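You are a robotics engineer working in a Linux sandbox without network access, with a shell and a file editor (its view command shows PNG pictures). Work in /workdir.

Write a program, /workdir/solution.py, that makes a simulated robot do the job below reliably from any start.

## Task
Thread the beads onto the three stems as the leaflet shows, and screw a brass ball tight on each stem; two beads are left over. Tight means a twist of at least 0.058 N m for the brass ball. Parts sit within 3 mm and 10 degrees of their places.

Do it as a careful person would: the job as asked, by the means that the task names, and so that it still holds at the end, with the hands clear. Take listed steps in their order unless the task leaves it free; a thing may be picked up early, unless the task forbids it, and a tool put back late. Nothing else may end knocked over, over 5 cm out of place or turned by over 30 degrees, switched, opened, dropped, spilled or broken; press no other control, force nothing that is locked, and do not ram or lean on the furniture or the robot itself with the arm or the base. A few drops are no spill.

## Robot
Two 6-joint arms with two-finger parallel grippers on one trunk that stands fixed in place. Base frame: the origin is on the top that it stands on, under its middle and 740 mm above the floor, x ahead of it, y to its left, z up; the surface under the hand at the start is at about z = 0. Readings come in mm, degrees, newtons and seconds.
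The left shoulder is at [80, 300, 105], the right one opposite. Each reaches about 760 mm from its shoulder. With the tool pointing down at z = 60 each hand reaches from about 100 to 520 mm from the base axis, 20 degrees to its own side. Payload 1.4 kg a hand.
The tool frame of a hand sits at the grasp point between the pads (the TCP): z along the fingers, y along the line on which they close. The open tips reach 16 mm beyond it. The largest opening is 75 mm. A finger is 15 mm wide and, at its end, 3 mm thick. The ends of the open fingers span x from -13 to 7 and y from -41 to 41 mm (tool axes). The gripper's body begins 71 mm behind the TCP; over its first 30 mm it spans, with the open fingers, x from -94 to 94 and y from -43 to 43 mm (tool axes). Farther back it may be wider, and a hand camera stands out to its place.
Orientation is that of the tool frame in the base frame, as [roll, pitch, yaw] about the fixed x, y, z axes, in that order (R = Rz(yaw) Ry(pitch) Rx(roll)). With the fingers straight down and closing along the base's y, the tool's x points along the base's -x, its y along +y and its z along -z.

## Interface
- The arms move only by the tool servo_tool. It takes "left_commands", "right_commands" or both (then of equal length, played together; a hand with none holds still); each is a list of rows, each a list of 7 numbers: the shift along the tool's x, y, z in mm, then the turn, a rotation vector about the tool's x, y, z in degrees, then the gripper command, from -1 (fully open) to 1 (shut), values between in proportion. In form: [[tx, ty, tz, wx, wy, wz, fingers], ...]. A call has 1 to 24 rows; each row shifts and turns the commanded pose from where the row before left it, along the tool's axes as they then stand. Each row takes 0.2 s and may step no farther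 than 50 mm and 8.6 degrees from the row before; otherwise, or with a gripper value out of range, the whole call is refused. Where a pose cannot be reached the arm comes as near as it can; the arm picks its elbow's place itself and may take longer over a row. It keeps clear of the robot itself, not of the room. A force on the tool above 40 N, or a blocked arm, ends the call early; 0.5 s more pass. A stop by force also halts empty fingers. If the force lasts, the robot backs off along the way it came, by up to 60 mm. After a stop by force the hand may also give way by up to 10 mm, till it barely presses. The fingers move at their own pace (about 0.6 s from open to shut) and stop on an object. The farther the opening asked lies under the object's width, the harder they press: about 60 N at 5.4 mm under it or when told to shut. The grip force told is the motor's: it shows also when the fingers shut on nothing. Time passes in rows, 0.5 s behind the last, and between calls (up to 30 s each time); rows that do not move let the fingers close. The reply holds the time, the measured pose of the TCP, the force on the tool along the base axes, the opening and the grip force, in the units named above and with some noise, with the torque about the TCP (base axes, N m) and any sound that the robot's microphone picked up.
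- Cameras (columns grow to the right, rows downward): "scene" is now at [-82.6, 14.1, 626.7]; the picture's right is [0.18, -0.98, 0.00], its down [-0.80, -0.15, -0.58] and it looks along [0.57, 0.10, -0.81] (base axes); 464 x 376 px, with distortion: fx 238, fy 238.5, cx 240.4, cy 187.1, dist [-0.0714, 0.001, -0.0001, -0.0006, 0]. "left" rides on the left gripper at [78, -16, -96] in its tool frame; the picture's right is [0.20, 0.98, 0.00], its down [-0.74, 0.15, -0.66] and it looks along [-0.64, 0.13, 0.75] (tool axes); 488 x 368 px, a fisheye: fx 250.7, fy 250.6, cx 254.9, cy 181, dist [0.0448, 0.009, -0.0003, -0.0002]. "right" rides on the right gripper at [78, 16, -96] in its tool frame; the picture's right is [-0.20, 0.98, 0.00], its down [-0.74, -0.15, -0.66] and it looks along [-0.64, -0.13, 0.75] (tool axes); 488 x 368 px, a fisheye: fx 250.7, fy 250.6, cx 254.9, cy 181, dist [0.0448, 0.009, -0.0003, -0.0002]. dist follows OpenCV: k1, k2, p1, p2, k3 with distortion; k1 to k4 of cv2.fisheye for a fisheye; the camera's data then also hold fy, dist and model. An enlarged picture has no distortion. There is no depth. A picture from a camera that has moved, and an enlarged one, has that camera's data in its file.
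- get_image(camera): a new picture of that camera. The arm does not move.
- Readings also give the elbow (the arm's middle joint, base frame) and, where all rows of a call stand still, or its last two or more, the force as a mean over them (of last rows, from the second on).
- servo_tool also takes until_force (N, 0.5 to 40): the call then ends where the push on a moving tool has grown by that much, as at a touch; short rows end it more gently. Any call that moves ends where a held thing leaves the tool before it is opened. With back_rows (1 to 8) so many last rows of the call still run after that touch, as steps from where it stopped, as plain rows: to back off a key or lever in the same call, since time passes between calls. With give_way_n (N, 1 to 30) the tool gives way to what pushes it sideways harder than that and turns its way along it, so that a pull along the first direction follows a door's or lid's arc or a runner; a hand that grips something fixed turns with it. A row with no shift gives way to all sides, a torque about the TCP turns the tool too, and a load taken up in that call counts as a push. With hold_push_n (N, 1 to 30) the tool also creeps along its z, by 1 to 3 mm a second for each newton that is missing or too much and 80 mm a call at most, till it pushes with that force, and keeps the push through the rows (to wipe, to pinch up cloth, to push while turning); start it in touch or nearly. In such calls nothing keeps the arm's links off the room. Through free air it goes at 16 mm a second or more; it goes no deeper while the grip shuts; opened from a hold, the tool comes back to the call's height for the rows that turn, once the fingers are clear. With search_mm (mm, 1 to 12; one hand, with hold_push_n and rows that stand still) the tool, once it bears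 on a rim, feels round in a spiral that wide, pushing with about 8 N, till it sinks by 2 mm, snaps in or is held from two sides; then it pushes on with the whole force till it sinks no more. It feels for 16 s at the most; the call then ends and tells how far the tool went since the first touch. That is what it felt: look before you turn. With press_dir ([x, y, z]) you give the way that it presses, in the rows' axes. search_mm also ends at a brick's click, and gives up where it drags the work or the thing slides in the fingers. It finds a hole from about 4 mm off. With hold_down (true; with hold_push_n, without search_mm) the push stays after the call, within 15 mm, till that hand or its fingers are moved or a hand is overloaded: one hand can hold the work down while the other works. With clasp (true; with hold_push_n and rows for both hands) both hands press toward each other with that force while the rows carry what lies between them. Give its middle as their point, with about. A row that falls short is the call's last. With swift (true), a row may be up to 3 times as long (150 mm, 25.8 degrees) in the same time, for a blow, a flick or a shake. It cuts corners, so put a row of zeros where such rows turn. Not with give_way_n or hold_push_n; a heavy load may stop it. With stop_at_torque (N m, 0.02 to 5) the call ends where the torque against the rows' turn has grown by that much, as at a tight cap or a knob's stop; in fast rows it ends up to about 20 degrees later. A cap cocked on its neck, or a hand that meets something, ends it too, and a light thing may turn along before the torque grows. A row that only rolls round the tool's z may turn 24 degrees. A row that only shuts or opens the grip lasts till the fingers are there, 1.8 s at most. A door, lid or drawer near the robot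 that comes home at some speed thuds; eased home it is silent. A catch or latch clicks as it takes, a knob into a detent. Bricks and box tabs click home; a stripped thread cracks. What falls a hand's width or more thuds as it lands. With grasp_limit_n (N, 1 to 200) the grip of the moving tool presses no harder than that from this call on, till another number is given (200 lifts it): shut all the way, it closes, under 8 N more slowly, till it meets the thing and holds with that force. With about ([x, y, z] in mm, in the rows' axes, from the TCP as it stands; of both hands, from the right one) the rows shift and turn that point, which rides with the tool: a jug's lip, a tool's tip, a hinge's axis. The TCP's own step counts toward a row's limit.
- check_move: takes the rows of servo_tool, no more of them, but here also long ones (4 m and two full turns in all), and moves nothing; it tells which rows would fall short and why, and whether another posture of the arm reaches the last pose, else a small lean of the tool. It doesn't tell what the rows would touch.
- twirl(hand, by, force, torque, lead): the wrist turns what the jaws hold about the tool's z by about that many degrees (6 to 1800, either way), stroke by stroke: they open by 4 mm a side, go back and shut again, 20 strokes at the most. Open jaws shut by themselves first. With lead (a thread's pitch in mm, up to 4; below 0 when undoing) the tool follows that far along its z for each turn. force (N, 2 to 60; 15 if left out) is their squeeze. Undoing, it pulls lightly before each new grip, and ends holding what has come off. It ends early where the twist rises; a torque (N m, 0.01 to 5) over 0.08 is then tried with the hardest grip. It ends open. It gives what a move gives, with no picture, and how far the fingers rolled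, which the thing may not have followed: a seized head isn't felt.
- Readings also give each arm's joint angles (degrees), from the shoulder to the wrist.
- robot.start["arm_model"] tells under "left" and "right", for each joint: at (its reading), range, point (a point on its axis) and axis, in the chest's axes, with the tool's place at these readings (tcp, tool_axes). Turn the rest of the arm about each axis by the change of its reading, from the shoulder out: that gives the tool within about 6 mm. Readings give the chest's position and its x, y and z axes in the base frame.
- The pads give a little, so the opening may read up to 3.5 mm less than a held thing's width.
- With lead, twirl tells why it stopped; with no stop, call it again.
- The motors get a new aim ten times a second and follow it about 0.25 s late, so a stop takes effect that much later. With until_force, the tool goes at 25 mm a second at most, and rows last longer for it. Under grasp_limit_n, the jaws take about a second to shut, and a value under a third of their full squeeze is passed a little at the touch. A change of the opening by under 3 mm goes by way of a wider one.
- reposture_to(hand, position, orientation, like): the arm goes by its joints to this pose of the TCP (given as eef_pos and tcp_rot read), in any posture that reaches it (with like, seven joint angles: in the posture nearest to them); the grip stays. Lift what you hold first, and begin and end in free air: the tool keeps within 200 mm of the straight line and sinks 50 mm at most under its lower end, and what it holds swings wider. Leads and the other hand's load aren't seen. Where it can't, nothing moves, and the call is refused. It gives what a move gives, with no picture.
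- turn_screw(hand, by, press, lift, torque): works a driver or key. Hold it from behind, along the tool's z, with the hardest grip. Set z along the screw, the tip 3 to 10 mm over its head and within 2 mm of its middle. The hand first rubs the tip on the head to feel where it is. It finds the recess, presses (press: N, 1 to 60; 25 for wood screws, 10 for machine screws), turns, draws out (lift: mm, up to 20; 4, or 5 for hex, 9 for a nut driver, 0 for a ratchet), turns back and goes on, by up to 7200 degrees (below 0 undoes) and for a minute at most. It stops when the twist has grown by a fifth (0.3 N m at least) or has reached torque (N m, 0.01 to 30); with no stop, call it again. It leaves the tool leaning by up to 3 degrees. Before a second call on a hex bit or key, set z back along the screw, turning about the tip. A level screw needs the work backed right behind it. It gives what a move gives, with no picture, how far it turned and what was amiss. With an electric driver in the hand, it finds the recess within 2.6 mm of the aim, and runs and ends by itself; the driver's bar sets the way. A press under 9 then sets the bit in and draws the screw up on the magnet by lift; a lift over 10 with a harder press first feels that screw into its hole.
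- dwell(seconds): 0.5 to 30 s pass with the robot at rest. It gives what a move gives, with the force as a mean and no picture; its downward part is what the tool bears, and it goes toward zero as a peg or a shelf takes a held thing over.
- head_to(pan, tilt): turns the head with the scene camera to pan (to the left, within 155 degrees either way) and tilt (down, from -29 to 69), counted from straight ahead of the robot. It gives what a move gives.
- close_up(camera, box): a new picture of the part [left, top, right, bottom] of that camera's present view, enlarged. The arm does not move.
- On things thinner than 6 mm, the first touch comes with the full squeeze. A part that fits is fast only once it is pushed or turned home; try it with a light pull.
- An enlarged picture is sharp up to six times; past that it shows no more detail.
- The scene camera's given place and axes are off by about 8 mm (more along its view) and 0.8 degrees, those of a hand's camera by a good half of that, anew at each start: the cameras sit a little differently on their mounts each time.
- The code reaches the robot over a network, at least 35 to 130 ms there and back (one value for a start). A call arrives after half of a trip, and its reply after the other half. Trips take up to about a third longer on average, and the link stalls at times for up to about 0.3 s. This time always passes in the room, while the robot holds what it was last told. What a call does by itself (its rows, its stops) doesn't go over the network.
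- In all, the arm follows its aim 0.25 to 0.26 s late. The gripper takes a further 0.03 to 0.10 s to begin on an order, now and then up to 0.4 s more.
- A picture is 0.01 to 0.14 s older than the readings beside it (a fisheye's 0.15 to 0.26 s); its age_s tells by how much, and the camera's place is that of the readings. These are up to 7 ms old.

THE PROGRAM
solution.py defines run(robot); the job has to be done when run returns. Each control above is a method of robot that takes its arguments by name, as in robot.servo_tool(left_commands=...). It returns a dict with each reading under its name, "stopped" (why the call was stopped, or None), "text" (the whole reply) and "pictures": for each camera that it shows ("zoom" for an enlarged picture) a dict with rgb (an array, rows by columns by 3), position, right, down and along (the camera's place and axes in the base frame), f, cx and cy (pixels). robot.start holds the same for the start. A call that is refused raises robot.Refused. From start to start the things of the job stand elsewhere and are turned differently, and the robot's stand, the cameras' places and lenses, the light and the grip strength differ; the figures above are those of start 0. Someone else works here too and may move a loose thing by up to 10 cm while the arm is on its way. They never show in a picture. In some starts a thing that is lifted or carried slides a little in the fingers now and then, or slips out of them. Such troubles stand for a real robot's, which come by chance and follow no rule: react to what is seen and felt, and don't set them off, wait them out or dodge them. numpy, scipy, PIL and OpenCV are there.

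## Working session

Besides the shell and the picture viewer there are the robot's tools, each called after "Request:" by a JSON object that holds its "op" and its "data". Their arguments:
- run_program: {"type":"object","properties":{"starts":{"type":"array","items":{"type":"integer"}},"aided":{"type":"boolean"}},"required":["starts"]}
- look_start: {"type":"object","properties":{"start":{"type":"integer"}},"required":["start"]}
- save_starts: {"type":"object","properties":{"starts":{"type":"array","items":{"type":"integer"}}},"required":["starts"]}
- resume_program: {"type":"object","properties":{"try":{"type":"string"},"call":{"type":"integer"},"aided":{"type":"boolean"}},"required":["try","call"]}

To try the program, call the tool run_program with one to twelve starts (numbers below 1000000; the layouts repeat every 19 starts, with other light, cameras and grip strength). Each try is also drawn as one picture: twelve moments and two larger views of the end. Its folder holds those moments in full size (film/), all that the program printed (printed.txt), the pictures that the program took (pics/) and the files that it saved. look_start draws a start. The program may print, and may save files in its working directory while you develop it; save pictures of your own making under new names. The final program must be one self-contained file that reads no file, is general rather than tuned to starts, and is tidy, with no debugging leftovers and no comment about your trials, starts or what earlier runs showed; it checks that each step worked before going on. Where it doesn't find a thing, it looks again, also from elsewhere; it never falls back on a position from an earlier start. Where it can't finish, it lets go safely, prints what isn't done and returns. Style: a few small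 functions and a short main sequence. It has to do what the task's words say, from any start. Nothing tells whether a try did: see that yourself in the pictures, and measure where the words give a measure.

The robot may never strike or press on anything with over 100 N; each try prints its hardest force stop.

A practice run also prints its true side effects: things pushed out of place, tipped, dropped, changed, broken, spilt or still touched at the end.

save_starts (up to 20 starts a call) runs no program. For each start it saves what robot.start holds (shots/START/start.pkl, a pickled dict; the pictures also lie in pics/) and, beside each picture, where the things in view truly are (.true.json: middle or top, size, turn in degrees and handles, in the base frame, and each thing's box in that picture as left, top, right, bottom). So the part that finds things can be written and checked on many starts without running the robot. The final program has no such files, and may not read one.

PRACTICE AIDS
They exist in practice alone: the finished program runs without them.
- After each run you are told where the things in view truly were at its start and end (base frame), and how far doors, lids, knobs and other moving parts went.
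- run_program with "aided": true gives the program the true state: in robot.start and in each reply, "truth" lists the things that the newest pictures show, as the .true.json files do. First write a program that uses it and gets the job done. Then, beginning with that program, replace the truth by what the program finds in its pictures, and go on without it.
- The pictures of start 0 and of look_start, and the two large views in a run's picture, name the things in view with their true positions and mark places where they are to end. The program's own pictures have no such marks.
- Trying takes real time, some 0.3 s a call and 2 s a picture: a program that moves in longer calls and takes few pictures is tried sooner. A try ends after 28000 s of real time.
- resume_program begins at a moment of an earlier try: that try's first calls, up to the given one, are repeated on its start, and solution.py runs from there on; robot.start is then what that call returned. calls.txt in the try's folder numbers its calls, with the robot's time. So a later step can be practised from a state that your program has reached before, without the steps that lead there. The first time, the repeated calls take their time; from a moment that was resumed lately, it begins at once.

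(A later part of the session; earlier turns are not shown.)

```bash
cd /workdir && cat src/a_geom.py src/b_track.py src/c_arm.py
```

```text
import contextlib
import functools
import itertools
from collections import namedtuple

import cv2
import numpy as np
from numpy.linalg import inv, norm
from scipy.optimize import linear_sum_assignment
from scipy.spatial.distance import cdist
from scipy.spatial.transform import Rotation

X, Y, UP = np.eye(3)


# ---------------------------------------------------------------- geometry

def unit(v):
    return v / np.maximum(norm(v, axis=-1, keepdims=True), 1e-9)


def turn(degrees):
    """Rotation matrices of rotation vectors in degrees."""
    return Rotation.from_rotvec(np.array(degrees, float), degrees=True).as_matrix()


def rotvec(rotation):
    return Rotation.from_matrix(rotation.reshape(-1, 3, 3)).as_rotvec(degrees=True).reshape(rotation.shape[:-1])


def frame(position=(0, 0, 0), rotation=np.eye(3)):
    pose = np.zeros(np.broadcast_shapes(np.shape(position)[:-1], rotation.shape[:-2]) + (4, 4))
    pose[..., :3, :3], pose[..., :3, 3], pose[..., 3, 3] = rotation, position, 1
    return pose


def apply(pose, points):
    return np.asarray(points) @ np.swapaxes(pose[..., :3, :3], -1, -2) + (pose[:3, 3] if pose.ndim == 2 else pose[..., None, :3, 3])


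def shifted(pose, by):
    return frame(by) @ pose


def apart(a, b):
    """The mm and the degrees between poses."""
    steps = inv(a) @ b
    return norm(steps[..., :3, 3], axis=-1), norm(rotvec(steps[..., :3, :3]), axis=-1)


def within(a, b, mm, degrees):
    shift, twist = apart(a, b)
    return (shift < mm) & (twist < degrees)


def angle(a, b):
    return np.degrees(np.arccos(np.clip((unit(a) * unit(b)).sum(-1), -1, 1)))


def swing(a, b):
    """The shortest rotation that takes direction a to direction b."""
    return turn(unit(np.cross(a, b) + 1e-8 * X) * angle(a, b)[..., None])


def lathe(profile, n=48):
    """Points of a solid of revolution about z; profile holds (radius, z) pairs."""
    a = np.linspace(0, 2 * np.pi, n, endpoint=False)
    return np.vstack([np.c_[r * np.cos(a), r * np.sin(a), np.full(n, z)] for r, z in profile])


def arc(radius, height, start=-90, stop=90, n=25, centre=(0, 0)):
    a = np.radians(np.linspace(start, stop, n))
    return np.c_[radius * np.cos(a), height * np.sin(a)] + centre


def grid(*values):
    return np.array(list(itertools.product(*values)), float)


def rounded(corners, radius):
    return (np.asarray(corners, float)[:, None] + lathe(arc(radius, radius, n=7), 12)).reshape(-1, 3)


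def jacobian(function, x, step=1e-3):
    y = function(x)
    return np.column_stack([(function(x + step * e) - y) / step for e in np.eye(len(x))])


# ---------------------------------------------------------------- pictures

def camera_pose(picture):
    axes = np.column_stack([picture["right"], picture["down"], picture["along"]])
    return frame(picture["position"], Rotation.from_matrix(axes).as_matrix())


def project(picture, points):
    """Pixels of points that are given in the camera's frame."""
    x, y, z = np.moveaxis(np.asarray(points, float), -1, 0)
    side = np.maximum(np.hypot(x, y), 1e-9)
    if picture.get("model") == "fisheye":
        a = np.arctan2(side, z)
        scale = a * np.polyval([*picture["dist"][::-1], 1], a * a) / side
    else:
        z = np.maximum(z, 1)
        k1, k2 = picture.get("dist", (0, 0))[:2]
        scale = np.polyval([k2, k1, 1], np.minimum(side / z, 1.6) ** 2) / z
    return np.stack([picture["cx"] + picture["f"] * x * scale,
                     picture["cy"] + picture.get("fy", picture["f"]) * y * scale], -1)


def sample(image, pixels):
    pixels = pixels.astype(np.float32)
    return cv2.remap(image, pixels[..., 0], pixels[..., 1], cv2.INTER_LINEAR, borderMode=cv2.BORDER_REPLICATE)


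def log_colours(picture, blur=0.8):
    return cv2.GaussianBlur(np.log(picture["rgb"].astype(np.float32) + 12), (0, 0), blur)


def cover(picture, solids):
    """Mask of the pixels that these convex solids (points in the camera's frame) take up."""
    mask = np.zeros(picture["rgb"].shape[:2], np.uint8)
    for points in solids:
        cv2.fillConvexPoly(mask, cv2.convexHull(np.clip(project(picture, points), -9000, 9000).astype(np.int32)), 1)
    return mask


def outline(picture, points, pose, hidden, spacing):
    """Visible samples along a convex solid's silhouette: their places on it, pixels and outward normals."""
    pixels = project(picture, apply(pose, points))
    a = cv2.convexHull(pixels.astype(np.float32), returnPoints=False).ravel()
    b = np.roll(a, -1)
    sides = pixels[b] - pixels[a]
    lengths = norm(sides, axis=1)
    ends = np.cumsum(lengths)
    at = np.arange(spacing / 2, ends[-1], max(spacing, ends[-1] / 400))
    k = np.searchsorted(ends, at)
    places = points[b[k]] + ((ends[k] - at) / lengths[k])[:, None] * (points[a[k]] - points[b[k]])
    pixels = project(picture, apply(pose, places))
    column, row = np.round(pixels).astype(int).T
    seen = (column > 2) & (row > 2) & (column < hidden.shape[1] - 3) & (row < hidden.shape[0] - 3)
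    seen[seen] = hidden[row[seen], column[seen]] == 0
    return places[seen], pixels[seen], unit(sides[k] @ [[0, -1], [1, 0]])[seen]


def edge_strength(image, pixels, normals, offsets, step):
    """How clear an edge lies at these offsets along the normals; step(inside, outside) rates two colours."""
    def colours(shift):
        line = pixels[:, None] + normals[:, None] * (offsets + shift)[:, None]
        along = (normals @ [[0, 1], [-1, 0]])[:, None]
        return sum(sample(image, line + s * along) for s in (-2, 0, 2)) / 3
    return step(colours(-0.75), colours(0.75))


def darker(inside, outside):
    return np.maximum((outside - inside).mean(-1), 0)


def differs(inside, outside):
    return norm(outside - inside, axis=-1) * 0.6


def best_guess(strength, offsets, slopes, spread):
    """Annealed random search for the change of state that lays most samples on edges."""
    rng = np.random.default_rng(0)
    mean, rows = np.zeros(len(spread)), np.arange(len(strength))
    for _ in range(8):
        guesses = rng.multivariate_normal(mean, spread, 500, method="eigh")
        moves = guesses @ slopes.T
        width = max(0.25 * np.median(moves.std(0)) / (offsets[1] - offsets[0]), 0.5)
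        soft = cv2.GaussianBlur(strength, (0, 1), width)
        scores = soft[rows, np.clip(np.searchsorted(offsets, moves), 0, len(offsets) - 1)].sum(1)
        best = guesses[np.argsort(-scores)[:40]]
        mean, spread = best.mean(0), 0.8 * np.cov(best.T) + 0.2 * spread
    return mean


def track(picture, solids, place, state, spread, reaches, spacing=5):
    """Fit a state so that the silhouettes of solids lie on the picture's edges.

    solids holds (points, step) pairs; place(state, masks) gives their poses in the camera's frame and,
    with masks, also what hides each. state and spread are the prior's mean and covariance.
    Returns the new state, its covariance and, for each solid, the share of its outline that was found.
    """
    image, start, stiffness = log_colours(picture), state, inv(spread)
    for reach in reaches:
        poses, masks = place(state, True)
        lines = [outline(picture, s[0], p, m, spacing) for s, p, m in zip(solids, poses, masks)]
        owner = np.concatenate([np.full(len(line[0]), i) for i, line in enumerate(lines)])
        if len(owner) < 10:
            return start, spread, np.zeros(len(solids))
        pixels, normals = (np.vstack([line[k] for line in lines]) for k in (1, 2))
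        offsets = np.arange(-reach, reach + 0.01, 0.25 if reach < 10 else 0.5)
        strength = np.vstack([edge_strength(image, *line[1:], offsets, s[1]) for s, line in zip(solids, lines) if len(line[0])])

        def moves(x):
            now = np.vstack([project(picture, apply(p, line[0])) for p, line in zip(place(x, False), lines)])
            return ((now - pixels) * normals).sum(1)
        slopes = jacobian(moves, state)
        if reach > 4:
            limit = inv(stiffness + slopes.T @ slopes / len(slopes) * (3 / reach) ** 2)
            state = state + best_guess(np.float32(strength / (strength + 0.08)), offsets, slopes, limit)
            continue
        peak = np.clip(strength.argmax(1), 1, len(offsets) - 2)
        before, top, after = (strength[np.arange(len(peak)), peak + k] for k in (-1, 0, 1))
        found = offsets[peak] + 0.125 * np.clip((after - before) / np.maximum(2 * top - before - after, 1e-6), -1, 1)
        trust = (top >= np.maximum(before, after)) * np.minimum(top / 0.06, 1) ** 2
        change = np.zeros(len(state))
        for _ in range(6):
            misfit = found - slopes @ change
            weights = trust / (1 + (misfit / (0.25 * reach)) ** 2)
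            information = stiffness + slopes.T * weights @ slopes
            change = np.linalg.solve(information, slopes.T @ (weights * found) - stiffness @ (state - start))
        state = state + change
    good = (np.abs(misfit) < 1.2) * (trust > 0.1)
    if DEBUG is not None: DEBUG[:] = [pixels + normals * (slopes @ change)[:, None], good]  #DEV
    shares = [good[owner == i].mean() if (owner == i).sum() > 20 else np.nan for i in range(len(solids))]
    return state, inv(information), np.array(shares)
DEBUG = []  #DEV



# ---------------------------------------------------------------- arms

BAND = np.array([0.36, 0, 0.96, 0.85, 0.68, 0.67])  # degrees by which friction makes each joint trail its aim
BAND_BY_REACH, SAG_BY_REACH = np.array([[0, 1.02, 0, 0, 0, 0], [0, 0.14, 0.18, 0, 0, 0]]) / 300  # the same for each mm of reach
JOINTS = [0, 1, 3, 4, 5, 6]
LEAST_BEND = 25  # degrees; with a straighter elbow the robot falls short and misjudges forces
OFFSETS, PLAY, FOOT, MOUNT_SHIFT, MOUNT_TURN = slice(0, 6), slice(6, 12), slice(12, 15), slice(15, 18), slice(18, 21)
ERROR_SIGMAS = np.r_[[2.0] * 6, [0.15] * 6, 8, 8, 1.5, [4.0] * 3, [0.5] * 3]
ERROR_DRIFT = np.r_[0.05, [0] * 11, 0.3, 0.3, [0] * 7]  # from one look at the base to the next


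def leaning(yaw, lean):
    """Tool orientations whose fingers lean from straight down toward the heading yaw, the camera beneath them."""
    return turn(np.multiply.outer(yaw, UP)) @ turn(np.multiply.outer(180 - np.asarray(lean), Y))


class Arm:
    """One arm: its kinematics, the errors of its readings as learnt from its camera, and its moves."""

    def __init__(self, robot, side):
        self.robot, self.side = robot, side
        model, chest = robot.start["arm_model"][side], np.array(robot.start["chest position"])
        self.zero, self.limits, axes, points = (np.array(model[k], float)[JOINTS] for k in ("at", "range", "axis", "point"))
        self.axes, self.points = unit(axes), points + chest
        self.limits[2, 0] = LEAST_BEND
        self.twists = np.zeros((6, 4, 4))
        self.twists[:, :3, :3] = np.cross(np.eye(3), self.axes[:, None])
        self.twists[:, :3, 3] = np.cross(self.points, self.axes)
        self.tool_at_zero = frame(model["tcp"] + chest, turn(rotvec(np.transpose(model["tool_axes"]))))
        self.read(robot.start)
        self.aim, self.grip, self.held = self.q, -1.0, None
        self.shunned = []  # tool poses that led to a setback
        self.lens = robot.start["pictures"][side]
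        self.nominal_mount = inv(self.forward(self.q)) @ camera_pose(self.lens)
        self.errors, self.spread = np.zeros(len(ERROR_SIGMAS)), np.diag(ERROR_SIGMAS ** 2)

    def links(self, q):
        a = np.radians(q - self.zero)[..., None, None]
        steps = np.eye(4) + np.sin(a) * self.twists + (1 - np.cos(a)) * (self.twists @ self.twists)
        return np.stack(list(itertools.accumulate(np.moveaxis(steps, -3, 0), np.matmul)), -3)

    def forward(self, q):
        return self.links(q)[..., -1, :, :] @ self.tool_at_zero

    def slopes(self, q):
        """The tool's shift in mm and turn in degrees for one degree of each joint."""
        links = self.links(q)
        axes = (links[..., :3, :3] @ self.axes[:, :, None])[..., 0]
        points = (links[..., :3, :3] @ self.points[:, :, None])[..., 0] + links[..., :3, 3]
        arms = (links[..., -1:, :, :] @ self.tool_at_zero)[..., :3, 3] - points
        return np.swapaxes(np.concatenate([np.radians(np.cross(axes, arms)), axes], -1), -1, -2)

    def inverse(self, poses, q, rounds=20):
        """Joints near q for tool poses, and whether they reach them."""
        weights = np.r_[1, 1, 1, 3, 3, 3]
        for _ in range(rounds):
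            now, slopes = self.forward(q), self.slopes(q) * weights[:, None]
            miss = weights * np.concatenate([(poses - now)[..., :3, 3], rotvec((poses @ inv(now))[..., :3, :3])], -1)
            across = np.swapaxes(slopes, -1, -2)
            step = np.linalg.solve(across @ slopes + 0.01 * np.eye(6), across @ miss[..., None])[..., 0]
            q = q + step / np.maximum(np.abs(step).max(-1, keepdims=True) / 25, 1)
            if np.abs(miss).max() < 0.01:
                break
        return q, np.abs(miss).max(-1) < 0.1

    def tool(self, q=None, errors=None):
        """Where the tool truly is, as far as the errors are known."""
        q, errors = self.q if q is None else q, self.errors if errors is None else errors
        return shifted(self.forward(q + errors[OFFSETS] + errors[PLAY]), errors[FOOT])

    def mount(self, errors=None):
        errors = self.errors if errors is None else errors
        return self.nominal_mount @ frame(errors[MOUNT_SHIFT], turn(errors[MOUNT_TURN]))

    def camera(self, errors=None):
        return self.tool(errors=errors) @ self.mount(errors)

    def joints_for(self, poses, near=None):
        """Joint readings at which the tool truly has these poses, and their margin to the joints' limits."""
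        offsets = self.errors[OFFSETS] + self.errors[PLAY]
        if near is None:
            way = poses[..., :3, 3] - 100 * poses[..., :3, 2] - self.points[0]
            heading = np.degrees(np.arctan2(way[..., 1], way[..., 0])) * self.axes[0, 2]
            near = np.array([0, 25, 75, 50, 90, 0]) + np.multiply.outer(heading, np.eye(6)[0])
        q, reached = self.inverse(shifted(poses, -self.errors[FOOT]), near + offsets)
        q = q - offsets
        return q, np.where(reached, np.minimum(q - self.limits[:, 0], self.limits[:, 1] - q).min(-1), -99)

    def limbs(self):
        """Convex solids around the upper arm, the forearm and the hand."""
        joints = [apply(link, point) for link, point in zip(self.links(self.q), self.points)] + [self.tool()[:3, 3]]
        return [rounded(joints[first:last], radius) for first, last, radius in ((0, 2, 50), (1, 3, 50), (2, 4, 55), (3, 7, 75))]

    def read(self, reply):
        q = np.array(reply[self.side + "_joint angles"])[JOINTS]
        self.q = q + np.linalg.pinv(self.slopes(q)[:3]) @ (reply[self.side + "_eef_pos"] - self.forward(q)[:3, 3])
        self.width, self.force = reply[self.side + "_width"], np.array(reply[self.side + "_ft_force"])
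        self.reply = reply  #DEV

    def rows(self, aims):
        """Rows through these joint aims, rounded as the robot takes them, and the commanded pose in which they end."""
        pose, rows = self.forward(self.aim), []
        for goal in self.forward(np.array(aims)):
            step = inv(pose) @ goal
            rows.append([*step[:3, 3].round(1), *rotvec(step[:3, :3]).round(2), self.grip])
            pose = pose @ frame(rows[-1][:3], turn(rows[-1][3:6]))
        return np.array(rows), pose

    def can_follow(self, waypoints):
        """Whether the robot can go through these joint waypoints without meeting itself."""
        steps = np.diff([self.q, *waypoints], axis=0)
        goals = [q + self.lead(q, np.clip(step / 0.2, -1, 1)) for q, step in zip(waypoints, steps)]
        counts = (24 - len(goals)) * norm(steps, axis=1) // norm(steps, axis=1).sum() + 1
        aims = np.vstack([np.linspace(a, b, int(n) + 1)[1:] for a, b, n in zip([self.aim, *goals], goals, counts)])
        text = self.robot.check_move(**{self.side + "_commands": self.rows(aims)[0].tolist()})["text"]
        if "every row" not in text: print("   check_move", text[:200])  #DEV
        return "fall short" not in text

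    def shuns(self, tool):
        return any(within(tool, other, 15, 13) for other in self.shunned)

    def aim_here(self):
        """Make the robot's commanded pose the present one."""
        pose, like = self.forward(self.q), np.insert(self.q, 2, 0).tolist()
        orientation = Rotation.from_matrix(pose[:3, :3]).as_euler("xyz", degrees=True).tolist()
        with contextlib.suppress(self.robot.Refused):
            reply = self.robot.reposture_to(hand=self.side, position=pose[:3, 3].tolist(), orientation=orientation, like=like)
            self.aim = self.q
            self.read(reply)

    def send(self, aims, **options):
        """Play one row for each set of joint aims; returns why the robot stopped early, if it did."""
        rows, end = self.rows(aims)
        for first in range(0, len(rows), 24):
            reply = self.robot.servo_tool(**{self.side + "_commands": rows[first:first + 24].tolist()}, **options)
            self.read(reply)
            if reply["stopped"] or "out of reach" in reply["text"]:
                print("   stopped:", reply["stopped"] or [l[50:200] for l in reply["text"].splitlines() if "out of reach" in l])  #DEV
                self.aim = self.q
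                self.aim_here()
                return reply["stopped"]
        self.aim = self.inverse(end, aims[-1])[0]

    def reach(self, tools):
        return norm((tools @ [0, 0, -100, 1])[..., :2] - self.points[0, :2], axis=-1)

    def outward(self, tools):
        return unit(((tools @ [0, 0, -100, 1])[..., :3] - self.points[0]) * [1, 1, 0])

    def lead(self, q, way):
        """How far the aims must lie ahead of the joints at q to move them this way (from -1 to 1)."""
        reach = self.reach(self.forward(q))
        return (BAND + reach * BAND_BY_REACH) * way - reach * SAG_BY_REACH

    def creep(self, step):
        """A small step of the joints; a joint that already pulls that way keeps its lead, which is just enough."""
        lag, lead = self.aim - self.q, self.lead(self.q, np.sign(step))
        lead = np.where(lag * np.sign(step) > 0.7 * np.abs(lead), lag, 0.85 * lead)
        return self.send(self.within_steps([np.where(np.abs(step) > 0.05, self.q + step + lead, self.aim)] * 4))

    def follow(self, waypoints, pace=40, rest=1, **options):
        """Go through joint waypoints at pace mm a row, each joint's aim leading by its friction band."""
        last, aims = self.q, []
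        for goal in waypoints:
            fine = self.forward(np.linspace(last, goal, 21))
            rows = 20 * (np.max(apart(fine[:-1], fine[1:]), axis=1) / [pace, 7]).max()
            lead = self.lead(goal, np.clip((goal - last) * len(waypoints) / 0.2, -1, 1))
            aims += list(np.linspace(last, goal, int(rows) + 2)[1:] + lead)
            last = goal
        return self.send(self.within_steps(aims + aims[-1:] * rest), **options)

    def within_steps(self, aims):
        """The same aims, with one put between any two that lie too far apart for a row."""
        rows = self.rows(aims)[0]
        parts = np.maximum(norm(rows[:, :3], axis=1) / 48, norm(rows[:, 3:6], axis=1) / 8.3).astype(int) + 1
        return [q for a, b, n in zip([self.aim, *aims], aims, parts) for q in np.linspace(a, b, n + 1)[1:]]

    def set_width(self, width, **options):
        self.grip = float(np.clip(1 - width / 37.5, -1, 1))
        return self.send([self.aim], **options)
```

```bash
cd /workdir && cat src/d_see.py src/e_things.py src/f_survey.py
```

```text
# ---------------------------------------------------------------- what the cameras look for

STEM_TIPS = np.array([[0, 56, 133.5], [0, 0, 146], [0, -56, 116.5]])  # left, middle, right; in the base's frame
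BOARD_TOP, BASE_TOP = 12, 36
LEVELS = np.array([BASE_TOP, BOARD_TOP, 0])
SLAB = rounded(grid((-35.1, 35.1), (-87.6, 87.6), (BOARD_TOP + 2.4, BASE_TOP - 2.4)), 2.4)
RODS = [lathe([(1.9, BASE_TOP), (1.9, z - 1.5), (0.6, z)], 16) + [x, y, 0] for x, y, z in STEM_TIPS]


def fingertips(width):
    """The last 26 mm of both fingers, in the tool's frame."""
    corners = [(7, 0.2, 16), (7, 3.1, 16), (-4.2, 0.2, 16), (-4.2, 3.8, 16), (7, 0.2, 0), (-19.3, 0.2, 0),
               (7, 0.7, -10), (7, 7.8, -10), (-28.8, 0.7, -10), (-28.8, 8.5, -10)]
    return [(np.array(corners) + width / 2 * Y) * [1, side, 1] for side in (-1, 1)]


def finger_roots(width):
    corners = np.vstack([grid((9, -32), (-2, 9), [-7]), grid((9, -95), (-2, 30), [-70])])
    return [(corners + width / 2 * Y) * [1, side, 1] for side in (-1, 1)]


def close_up(robot, camera, lens, points):
    """An enlarged picture of points that are given in the camera's frame."""
    pixels = project(lens, points)
    size = lens["rgb"].shape[1::-1]
    low, high = np.clip(pixels.min(0), 0, np.subtract(size, 30)), np.clip(pixels.max(0), 30, size)
    return robot.close_up(camera=camera, box=[int(v) for v in (*low, *high)])["pictures"]["zoom"]


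def hand_picture(arm, points, margin):
    """An enlarged picture of points in the room."""
    return close_up(arm.robot, arm.side, arm.lens, apply(inv(arm.camera()), rounded(points, margin)))


def finger_mask(arm, picture, tips=True):
    solids = finger_roots(arm.width) + (fingertips(arm.width) if tips else [])
    return cv2.dilate(cover(picture, [apply(inv(arm.mount()), s) for s in solids]), np.ones((7, 7)))


def calibrate_mount(arm):
    """Learn how the hand's camera sits on the gripper from the fingertips' outlines."""
    picture = hand_picture(arm, apply(arm.tool(), grid([0], (-arm.width / 2, arm.width / 2), [8])), 14)

    def place(errors, masks):
        poses = [inv(arm.mount(errors))] * 2
        return (poses, [cover(picture, [apply(poses[0], s) for s in finger_roots(arm.width)])] * 2) if masks else poses
    errors, spread, found = track(picture, [(s, darker) for s in fingertips(arm.width)], place, arm.errors, arm.spread, (70, 25, 8, 3, 2))
    show(picture, "mount", found, errors[15:])  #DEV
    if found.min() > 0.5:
        spread[MOUNT_SHIFT, MOUNT_SHIFT] += 0.4 ** 2 * np.eye(3)
        arm.errors, arm.spread = errors, spread
    return found.min() > 0.5


def calibrate_on_base(arm, base, reaches=(20, 8, 3, 2), hiding=()):
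    """Learn the errors of the arm's readings from the outline of the base and its stems."""
    picture = hand_picture(arm, apply(base, np.vstack([SLAB[::84], STEM_TIPS])), 10 + reaches[0] / 2)
    hidden = finger_mask(arm, picture) | cover(picture, [apply(inv(arm.camera()), points) for points in hiding])
    errors, spread = arm.errors.copy(), arm.spread + np.diag(ERROR_DRIFT ** 2)
    errors[PLAY] = spread[PLAY] = spread[:, PLAY] = 0
    spread[PLAY, PLAY] = np.diag(ERROR_SIGMAS[PLAY] ** 2)

    def place(errors, masks):
        poses = [inv(arm.camera(errors)) @ base] * 4
        return (poses, [hidden] * 4) if masks else poses
    errors, spread, found = track(picture, [(SLAB, darker)] + [(rod, differs) for rod in RODS], place, errors, spread, reaches)
    show(picture, "base", found, arm.tool(errors=errors)[:3, 3] - arm.tool()[:3, 3])  #DEV
    fits = found[0] > (0.45 if (found[1:] > 0.6).any() else 0.7) and not (found[1:] < 0.25).any()
    if fits:
        arm.errors, arm.spread = errors, spread
    return fits
SHOWN = []  #DEV
def show(picture, tag, *values):  #DEV
    import os; os.makedirs("fits", exist_ok=True); im = picture["rgb"][..., ::-1].copy()  #DEV
    for u, g in zip(*DEBUG): cv2.circle(im, tuple(np.round(u * 16).astype(int)), 12, (0, 255, 0) if g else (0, 0, 255), -1, cv2.LINE_AA, 4)  #DEV
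    DEBUG.clear(); SHOWN.append(tag); cv2.imwrite(f"fits/{len(SHOWN):03d}_{tag.replace(' ', '_')}.jpg", im); print("   fit", len(SHOWN), tag, *values)  #DEV


# ---------------------------------------------------------------- beads and balls

def bulge(radius, height, face, n=11):
    """Profile of a bead whose side is an ellipse's arc that ends in two flat faces of radius face."""
    reach = np.degrees(np.arccos(face / radius))
    return arc(radius, height / 2 / np.sin(np.radians(reach)), -reach, reach, n)


FACES = {"disc": 8.9, "round": 5.75, "barrel": 6.2, "double-cone": 5.5}  # radii of the flat ends
SOLIDS = {  # convex solids about the point to grip, z along the hole
    "disc": [lathe(bulge(12.3, 10.9, FACES["disc"]))],
    "round": [lathe(bulge(10.3, 17.4, FACES["round"], 15))],
    "barrel": [lathe(bulge(7.95, 24.9, FACES["barrel"], 7))],
    "double-cone": [lathe([(FACES["double-cone"], -9.4), (10.9, -2.6), (10.9, 2.6), (FACES["double-cone"], 9.4)])],
    "cube": [rounded(grid(*[(-6.7, 6.7)] * 3), 1.2)],
    "ball": [lathe(arc(8.9, 8.9, n=19)), lathe([(6.8, -15.9), (6.8, -8.8)])],
}
POINTS = {shape: np.vstack(solids) for shape, solids in SOLIDS.items()}
BOTTOM, TOP = ({shape: side * (side * points[:, 2]).max() for shape, points in POINTS.items()} for side in (-1, 1))
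WIDTHS = {shape: 2 * points[:, 0].max() for shape, points in POINTS.items()}
THREADED = {"disc": 12, "round": 14, "barrel": 16, "double-cone": 14, "cube": 14, "ball": 4}  # mm of stem inside a part when it is let go
BALL = ("brass", "ball")
STACKS = [  # the leaflet's beads for the left, middle and right stem, from the bottom up
    [("orange", "disc"), ("teal", "round"), ("yellow", "barrel"), ("white", "round"), ("red", "double-cone")],
    [("blue", "barrel"), ("white", "cube"), ("red", "round"), ("teal", "barrel"), ("yellow", "double-cone")],
    [("teal", "disc"), ("blue", "cube"), ("yellow", "round"), ("white", "disc"), ("orange", "round")],
]
KIT = sum(STACKS, []) + [BALL] * 3 + [("teal", "double-cone"), ("red", "barrel")]


def rings(shape):
    """The circles on a part's ends, each with the least cosine at which its end must face the eye for it to show."""
    top = -BOTTOM[shape]
    if shape == "ball":
        return [(lathe([(radius, -top)]), 0.2) for radius in (6.8, 2)]
    circles = ([(FACES[shape], top, 0.12)] if shape in FACES else []) + [(3.6, top, 0.15), (2.6, top - 1, 0.55)]
    return [(lathe([(radius, side * height)]), least) for side in (-1, 1) for radius, height, least in circles]


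RINGS = {shape: rings(shape) for shape in SOLIDS}


def may_look(kind, colour):
    """Whether a part may show this colour; brass mirrors yellow or orange."""
    return kind[0] == colour or kind == BALL and colour in ("yellow", "orange")


class Thing:
    def __init__(self, kind, pose, score=0):
        self.kind, self.shape, self.pose, self.score = kind, kind[1], pose, score

    @property
    def centre(self):
        return self.pose[:3, 3]

    def seen_from(self, pose):
        return Thing(self.kind, inv(pose) @ self.pose)

    def extent(self, way):
        return (POINTS[self.shape] @ self.pose[:3, :3].T @ way).max()

    def girth(self):
        """Its radius as seen from above."""
        return norm(POINTS[self.shape] @ self.pose[:2, :3].T, axis=1).max()

    def span(self, way):
        """The opening at which fingers that close this way hold it."""
        return TOP[self.shape] - BOTTOM[self.shape] if abs(self.pose[:3, 2] @ way) > 0.9 else WIDTHS[self.shape]

    def settle(self, levels):
        """Rest it on the nearest of these levels, and straighten it if it was seen nearly on end or on its side."""
        up = self.pose[2, :3]
        leanings = np.abs(up) if self.shape == "cube" else np.r_[norm(up[:2]), norm(up[:2]), abs(up[2]) + (self.shape == "ball")]
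        self.pose = self.pose @ frame(rotation=swing(up * (leanings > 0.2), up))
        self.pose = shifted(self.pose, min(np.array(levels) + self.extent(-UP) - self.centre[2], key=abs) * UP)


def resting_turns(shape):
    """Orientations in which a thing may lie: the upright one first, and any first part of the rest evenly spread."""
    if shape == "cube":
        return np.array([turn(yaw * UP) @ turn(90 * side) for side in (0 * X, X, Y) for yaw in range(0, 90, 6)])
    height, around = (np.arange(400 if shape == "ball" else 900)[:, None] * [0.7548777, 0.5698403] % 1).T
    tilts = np.degrees(np.arccos(1 - height))
    if shape == "ball":  # on its collar, on its side, or with the collar raised
        tilts = np.maximum(np.degrees(np.arccos(0.5 - 1.5 * height)), 83) * (height > 0)
    return turn(np.outer(360 * around, UP)) @ turn(np.outer(tilts, Y))


RESTING = {shape: resting_turns(shape) for shape in SOLIDS}


def in_line(eye, place, height):
    """The point at a height that is in line with a place as seen from eye."""
    return eye + (place - eye) * (height - eye[2]) / (place - eye)[..., 2:]


def resting_poses(shape, eye, place, level):
    """Poses in which a thing may rest on a level, in line with a place as seen from eye."""
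    return frame(in_line(eye, place, level - (POINTS[shape] @ RESTING[shape][:, 2].T).min(0)[:, None]), RESTING[shape])


def colour_masks(picture, scale):
    """For each colour, the pixels that show it; scale is in pixels a mm."""
    red, green, blue = np.moveaxis(log_colours(picture, max(0.7, 0.2 * scale)), -1, 0)
    u, v = red - green, blue - green
    around = cv2.medianBlur(np.ascontiguousarray(picture["rgb"][..., 2]), min(int(55 * scale), 254) | 1)
    warm = u > 0.42 - 0.1 * np.minimum(v + 0.5, 0)
    return {"blue": v > 0.28, "teal": (u < -0.2) & (v <= 0.28), "red": warm & (v > -0.45 * u), "orange": warm & (v <= -0.45 * u),
            "yellow": ~warm & (v < -0.6), "white": (blue > np.log(around + 12.0) + 0.2) & (np.hypot(u, v + 0.05) < 0.27)}


def patches(mask, scale):
    """Middles of the bead-sized patches in a mask; holes and highlights are filled, but a mere fringe is no patch."""
    filled = cv2.morphologyEx(np.uint8(mask), cv2.MORPH_CLOSE, np.ones((int(1.5 * scale) | 1,) * 2))
    cv2.drawContours(filled, cv2.findContours(filled, cv2.RETR_EXTERNAL, cv2.CHAIN_APPROX_NONE)[0], -1, 1, -1)
    depth = cv2.distanceTransform(np.pad(filled, 1), cv2.DIST_L2, 5)[1:-1, 1:-1]
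    while depth.max() > 4 * scale:
        middle, radius = np.array(np.unravel_index(depth.argmax(), depth.shape)[::-1]), depth.max()
        cv2.circle(depth, middle, int(radius + 9 * scale), 0, -1)
        if mask[cv2.circle(np.zeros_like(filled), middle, int(0.8 * radius), 1, -1) > 0].mean() > 0.3:
            yield middle


def ray(picture, pixels):
    """Directions, in the camera's frame and of unit depth, of an enlarged picture's pixels."""
    pixels = np.asarray(pixels, float)
    return np.concatenate([(pixels - [picture["cx"], picture["cy"]]) / picture["f"], np.ones_like(pixels[..., :1])], -1)


def on_plane(picture, camera, pixels, height):
    return in_line(camera[:3, 3], apply(camera, ray(picture, pixels)), height)


def features(shape, pose):
    """The outlines that a thing shows in this pose in the camera's frame, its silhouette first."""
    eye = inv(pose)[:3, 3]
    return SOLIDS[shape] + [ring for ring, least in RINGS[shape] if unit(eye - ring[0] * UP)[2] * np.sign(ring[0, 2]) > least]


def masks_for(picture, shape, pose, hidden, count):
    """What hides each outline; of the ball's sphere and collar, the nearer one also hides the other."""
    masks, far = [hidden] * count, int(count == 2)
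    if shape == "ball":
        masks[far] = hidden | cover(picture, [apply(pose, SOLIDS[shape][1 - far])])
    return masks


def edge_maps(picture, blur):
    """For each of twelve directions, how well each pixel fits an edge across it: below 0 where there is none."""
    slopes = np.stack(np.gradient(log_colours(picture, blur), axis=(1, 0)), -1)
    strength = np.moveaxis(norm(slopes @ np.float32(arc(1, 1, 0, 165, 12).T), axis=2), -1, 0) * blur
    shading = np.array([cv2.GaussianBlur(s, (0, 0), 3 * blur) for s in strength])
    strength = np.maximum(strength - np.maximum(np.roll(strength, 6, axis=0), shading), 0)
    return 1.25 * strength / (strength + 0.025) - 0.35


def edge_samples(picture, hidden, shape, pose):
    """Directions, rows and columns in the edge maps along a thing's outlines; a line that two outlines share counts once."""
    scale, outlines, kept = picture["f"] / pose[2, 3], features(shape, pose), np.empty((0, 4))
    for points, mask in zip(outlines, masks_for(picture, shape, pose, hidden, len(outlines))):
        line = np.hstack(outline(picture, points, pose, mask, scale / (1 + (np.ptp(points, axis=0).max() < 8)))[1:])
        kept = np.vstack([kept, line[(cdist(line[:, :2], kept[:, :2]) > 0.6 * scale).all(1)]])
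    columns, rows = np.round(kept[:, :2]).astype(int).T
    return np.round(np.degrees(np.arctan2(kept[:, 3], kept[:, 2])) / 15).astype(int) % 12, rows, columns


def slide(picture, windows, hidden, shape, pose, spread):
    """Slide a thing's outlines over the edge maps as the spread of its place allows; returns the best score and pose."""
    slopes = picture["f"] / pose[2, 3] * np.c_[np.eye(2), -pose[:2, 3] / pose[2, 3]]
    steps = 2 * (np.indices(windows.shape[-2:]).reshape(2, -1)[::-1] - windows.shape[-1] // 2)
    pulls = inv(slopes @ spread[:3, :3] @ slopes.T) @ steps
    scores = windows[edge_samples(picture, hidden, shape, pose)].sum(0).ravel() - (steps * pulls).sum(0) / 2
    return scores.max(), shifted(pose, spread[:3, :3] @ slopes.T @ pulls[:, scores.argmax()])


def refine(picture, hidden, shape, pose, spread):
    """Fit a thing's pose in the camera's frame to the picture's edges, which glossy rims shift alike over long stretches."""
    solids = [(points, differs) for points in features(shape, pose)]

    def place(state, masks):
        now = frame(pose[:3, 3] + state[:3], turn(state[3:]) @ pose[:3, :3])
        return ([now] * len(solids), masks_for(picture, shape, now, hidden, len(solids))) if masks else [now] * len(solids)
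    return place(track(picture, solids, place, np.zeros(6), spread / 50, (4, 3, 2), 4)[0], False)[0]


def recognise(picture, camera, hidden, guesses, sigmas, faith, enough):
    """What the thing in a picture may be, likeliest first, each with a score of about the mm of outline found.

    guesses holds for each kind the poses that it may roughly have; all are tried only if the first ones don't score enough.
    The very first has the expected tilt, which adds faith to the score.
    sigmas tells how far the thing may lie from the best of them, in mm along and in degrees about each axis.
    """
    axes = np.kron(np.eye(2), camera[:3, :3].T)
    spread = axes * np.square(sigmas) @ axes.T
    scale = picture["f"] / (inv(camera) @ next(iter(guesses.values()))[0])[2, 3]
    reach, maps = 2 * int(3.5 * scale), edge_maps(picture, max(0.7, 0.2 * scale))
    windows = np.pad(maps, [(0, 0), (reach, reach), (reach, reach)])
    windows = np.lib.stride_tricks.sliding_window_view(windows, (2 * reach + 1,) * 2, axis=(1, 2))[..., ::2, ::2]

    def best_fit(kind, poses):
        shape = kind[1]
        tried = [slide(picture, windows, hidden, shape, pose, spread) for pose in poses]
        starts = [(tried[0][1], 0.003), (tried[0][1], 1)] + [(pose, 1) for _, pose in sorted(tried[1:], key=lambda t: -t[0])[:5]]
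        starts = [(slide(picture, windows, hidden, shape, pose, spread)[1], ease) for pose, ease in starts]
        fits = np.array([refine(picture, hidden, shape, pose, spread * np.repeat([1, ease], 3)) for pose, ease in starts])
        scores = [maps[edge_samples(picture, hidden, shape, pose)].sum() for pose in fits]
        scores += faith * np.exp(-100 * (1 - (fits[:, :3, 2] @ poses[0, :3, 2]) ** 2))
        return Thing(kind, camera @ fits[scores.argmax()], scores.max())
    for count in (150, None):
        things = sorted((best_fit(kind, inv(camera) @ poses[:count]) for kind, poses in guesses.items()), key=lambda thing: -thing.score)
        if things[0].score >= enough:
            break
    return things


# ---------------------------------------------------------------- the table as a whole

BASE_HALF, BOARD_HALF, BOARD_MIDDLE = np.array([37.5, 90]), np.array([130, 290]), 35 * X  # in the base's frame
PEGS = np.vstack([grid((-60, -7, 46), (-245, -190, -135, 135, 190, 245), [0]), grid([99], (-135, 135), [0])])
LEAFLET_LEAN = 28
ON_TABLE = (10, 10, 6, 20, 20, 20)  # mm and degrees by which a loose thing may differ from a guess at its pose
FAINT, CLEAR = 2, 20  # scores that a thing must reach in the scene camera's and in a hand camera's picture
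PLAN_SCALE, PLAN_HEIGHT, PLAN_CORNER, PLAN_SIZE = 2, 18, np.array([590, 540]), (2160, 1080)


def plan_view(pictures, camera):
    """Enlarged pictures from one camera pose, joined as if that camera looked straight down; also what they miss."""
    cy, cx = PLAN_SCALE * (PLAN_CORNER - camera[:2, 3])
    plan = {"position": camera[:3, 3], "right": -Y, "down": -X, "along": -UP, "cx": cx, "cy": cy,
            "f": PLAN_SCALE * (camera[2, 3] - PLAN_HEIGHT), "rgb": np.zeros((*PLAN_SIZE[::-1], 3), np.uint8)}
    ways = ray(plan, np.moveaxis(np.indices(PLAN_SIZE[::-1])[::-1], 0, -1)) @ (inv(camera) @ camera_pose(plan))[:3, :3].T
    missed = np.ones(PLAN_SIZE[::-1], np.uint8)
    for picture in pictures:
        pixels = project(picture, 1000 * ways)
        inside = ((pixels > 0) & (pixels < np.array(picture["rgb"].shape[1::-1]) - 1)).all(-1) & (missed > 0)
        plan["rgb"][inside], missed[inside] = sample(picture["rgb"], pixels)[inside], 0
    return plan, missed


def dark_block(plan):
    """The middle of the darkest patch of the base's size in the plan."""
    light = cv2.blur(log_colours(plan).mean(-1), (PLAN_SCALE * 180, PLAN_SCALE * 85))
    places = grid(range(200, 440, 3), range(-250, 250, 3), [0])
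    return min(places, key=lambda at: light[tuple(np.int32(PLAN_SCALE * (PLAN_CORNER - at[:2])))])


def fit_base(picture, camera, guess, threaded, doubt):
    """The base's pose, and the camera's corrected so that the base stands level on the table; None if it isn't there.

    threaded holds the points of the parts on the stems; doubt is 1 if the camera's pose is as given and 0 if it is corrected.
    """
    def base(state):
        return guess @ frame(state[:3], turn(state[3:]))

    def place(state, masks):
        poses = [inv(camera) @ base(state)] * 4
        return (poses, [cover(picture, [apply(poses[0], points) for points in threaded])] * 4) if masks else poses
    solids, sigmas = [(SLAB, darker)] + [(rod, differs) for rod in RODS], np.array([10, 10, 7 * doubt, 0.8 * doubt, 0.8 * doubt, 8]) + 0.01
    state, _, found = track(picture, solids, place, np.zeros(6), np.diag(sigmas ** 2), (50, 20, 8, 3, 2))
    show(picture, "scene base", found, state)  #DEV
    level = base(state * [1, 1, 0, 0, 0, 1])
    return (level, level @ inv(base(state)) @ camera) if found[0] > 0.6 else None


def leaflet_foot(plan, base):
    """The frame at the middle of the leaflet's lower edge, x pointing behind it."""
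    places = on_plane(plan, camera_pose(plan), np.moveaxis(np.indices(PLAN_SIZE[::-1])[::-1], 0, -1), 0)
    local, colours = apply(inv(base), places), log_colours(plan)
    neutral = (colours[..., 2] - colours[..., 0] > -0.25) & (local[..., 0] > 180) & (np.abs(local[..., 1]) < 330) & plan["rgb"].any(-1)
    neutral = cv2.morphologyEx(np.uint8(neutral), cv2.MORPH_OPEN, np.ones((3, 40 * PLAN_SCALE)))
    columns = np.flatnonzero(neutral.any(0))
    if len(columns) < 200 * PLAN_SCALE:
        return base @ frame(200 * X)
    edge = places[len(neutral) - 1 - neutral[::-1, columns].argmax(0), columns]
    dx, dy, x, y = cv2.fitLine(np.float32(edge[:, :2]), cv2.DIST_L1, 0, 0.01, 0.01).ravel()
    edge = edge[np.abs((edge - [x, y, 0]) @ [dy, -dx, 0]) < 4]
    return frame(edge.mean(0) * [1, 1, 0], turn(np.degrees(np.arctan(-dx / dy)) * UP))


def cropped(picture, mask, middle, half):
    left, top = np.maximum(np.int32(middle) - half, 0)
    part = np.s_[top:top + 2 * half, left:left + 2 * half]
    return {**picture, "rgb": picture["rgb"][part], "cx": picture["cx"] - left, "cy": picture["cy"] - top}, mask[part]


def prism(pose, half=(0, 0), radius=0, top=0):
    """An obstacle: a rectangle of these half sides, widened by radius, up to top."""
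    return inv(pose), np.array(half), radius, top


COLUMNS = grid([60], (-300, 300), [0])  # on which the arms stand
OWN_BODY = [prism(frame(), radius=55, top=700), *(prism(frame(at), radius=22, top=150) for at in COLUMNS),
            *(prism(frame(at), (36, 100), 3, 8) for at in COLUMNS)]


class Table:
    """What stands where: the base and its stacks, the board, the leaflet and the loose things."""

    def __init__(self):
        self.base = self.board = frame(300 * X)  # only to keep clear of, until they have been seen
        self.leaflet, self.eye = frame(500 * X), None
        self.stacks = [[], [], []]
        self.sightings = []  # for each loose thing, what it may be, likeliest first

    def surface(self, place):
        """The height of what a thing at this place stands on."""
        if (np.abs(apply(inv(self.base), place)[:2]) < BASE_HALF).all():
            return BASE_TOP
        return BOARD_TOP * (np.abs(apply(inv(self.board), place)[:2] - BOARD_MIDDLE[:2]) < BOARD_HALF).all()

    def surfaces(self, place, radius):
        return [self.surface(point) for point in place + lathe([(radius, 0)], 8)]

    def levels(self, eye, place, margin):
        """The levels on which a thing may rest that is in line with a place as seen from eye."""
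        for level in LEVELS:
            around = self.surfaces(in_line(eye, place, level + 12), margin)
            if max(around) >= level:
                yield level
            if min(around) >= level:
                return

    def parts_left(self):
        left = KIT.copy()
        for thing in sum(self.stacks, []):
            left.remove(thing.kind)
        return left

    def guesses(self, colour, eye, places, margin):
        """For each part that may show this colour, the poses in which it may rest in line with one of these places."""
        kinds = [kind for kind in self.parts_left() if may_look(kind, colour)] or [(colour, "round")]
        rests = [(place, level) for place in places for level in self.levels(eye, place, margin)]
        return {kind: np.stack([resting_poses(kind[1], eye, *rest) for rest in rests], 1).reshape(-1, 4, 4) for kind in kinds}

    def tip(self, stem):
        return apply(self.base, STEM_TIPS[stem])

    def stack_top(self, stem):
        return BASE_TOP + sum(TOP[thing.shape] - BOTTOM[thing.shape] for thing in self.stacks[stem])

    def next_place(self, stem, shape):
        """Where the next part for a stem belongs, in the base's frame."""
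        return np.array([*STEM_TIPS[stem, :2], self.stack_top(stem) - BOTTOM[shape]])

    def threaded(self, base=None):
        """The points of each part on the stems, a little enlarged."""
        base = self.base if base is None else base
        return [apply(base @ thing.pose, 1.1 * POINTS[thing.shape]) for stack in self.stacks for thing in stack]

    def clearance(self, points, but=None, body=OWN_BODY):
        """How far points lie from the nearest obstacle, up to 25 mm; but is a loose thing or a stem's number to leave out."""
        prisms = [*body, prism(self.board @ frame(BOARD_MIDDLE), BOARD_HALF, 0.5, BOARD_TOP), prism(self.base, BASE_HALF, 3, BASE_TOP),
                  prism(self.leaflet @ frame(rotation=turn(LEAFLET_LEAN * Y)) @ frame(100 * X), (100, 225), 4, 320)]
        prisms += [prism(self.board @ frame(place), radius=4, top=BOARD_TOP + 9) for place in PEGS]
        prisms += [prism(self.base @ frame(STEM_TIPS[stem] * [1, 1, 0]), radius=15, top=max(STEM_TIPS[stem, 2], self.stack_top(stem)) + 2)
                   for stem in range(3) if stem != but]
        prisms += [prism(frame(s[0].centre), radius=s[0].girth() + 3.5, top=s[0].extent(UP) + 2) for s in self.sightings if but not in s]
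        room = np.minimum(points[..., 2], 25)
        x, y, z = np.moveaxis(points, -1, 0).copy()
        for inverse, half, radius, top in prisms:
            near = np.abs(inverse[1, 0] * x + inverse[1, 1] * y + inverse[1, 3]) < half[1] + radius + 25
            near &= inverse[2, 0] * x + inverse[2, 1] * y + inverse[2, 2] * z + inverse[2, 3] < top + 25
            local = apply(inverse, points[near])
            beside = np.abs(local[:, :2]) - half
            beside = norm(np.maximum(beside, 0), axis=1) + np.minimum(beside.max(1), 0) - radius
            room[near] = np.minimum(room[near], np.maximum(beside, local[:, 2] - top))
        return room

    def note_things(self, plan, hidden):
        """Replace what is known of the loose things by what a plan shows, wherever it shows the table."""
        camera = camera_pose(plan)
        leaflet = apply(self.leaflet, grid((0, 300), (-240, 240), [0]))
        plate = apply(self.base, grid([-38], (-30, 30), (16, 32)))
        hidden = hidden | cover(plan, [apply(inv(camera), points) for points in (leaflet, plate, *self.threaded())])
        unclear = cv2.dilate(hidden, np.ones((12 * PLAN_SCALE,) * 2))
        self.sightings = [s for s in self.sightings if sample(unclear, project(plan, apply(inv(camera), [[s[0].centre]]))).any()]
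        for colour, mask in colour_masks(plan, PLAN_SCALE).items():
            for middle in patches(mask & (hidden == 0), PLAN_SCALE):
                guesses = self.guesses(colour, camera[:3, 3], [on_plane(plan, camera, middle, PLAN_HEIGHT)], 3)
                picture, mask = cropped(plan, hidden, middle, 35 * PLAN_SCALE)
                self.add(recognise(picture, camera, mask, guesses, ON_TABLE, faith=4, enough=-np.inf))

    def loose(self, kind):
        """The loose things of a kind, by the likeliest match of all sightings to the parts that are left."""
        left = self.parts_left()
        options = [[next((t for t in s if t.kind == k), None) for s in self.sightings] for k in left]
        scores = np.array([[thing.score if thing else 0 for thing in row] for row in options])
        return [options[i][j] for i, j in zip(*linear_sum_assignment(-scores)) if left[i] == kind and scores[i, j] > FAINT]

    def forget(self, thing):
        self.sightings = [s for s in self.sightings if thing not in s]

    def add(self, things):
        """Note a sighting; of two at one place the clearer one stays."""
        for thing in things:
            thing.settle(self.surfaces(thing.centre, 18))
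        rivals = [s for s in self.sightings if norm((s[0].centre - things[0].centre)[:2]) < 13]
        if things[0].score > max([FAINT] + [s[0].score for s in rivals]):
            self.sightings = [s for s in self.sightings if s not in rivals] + [things]
```

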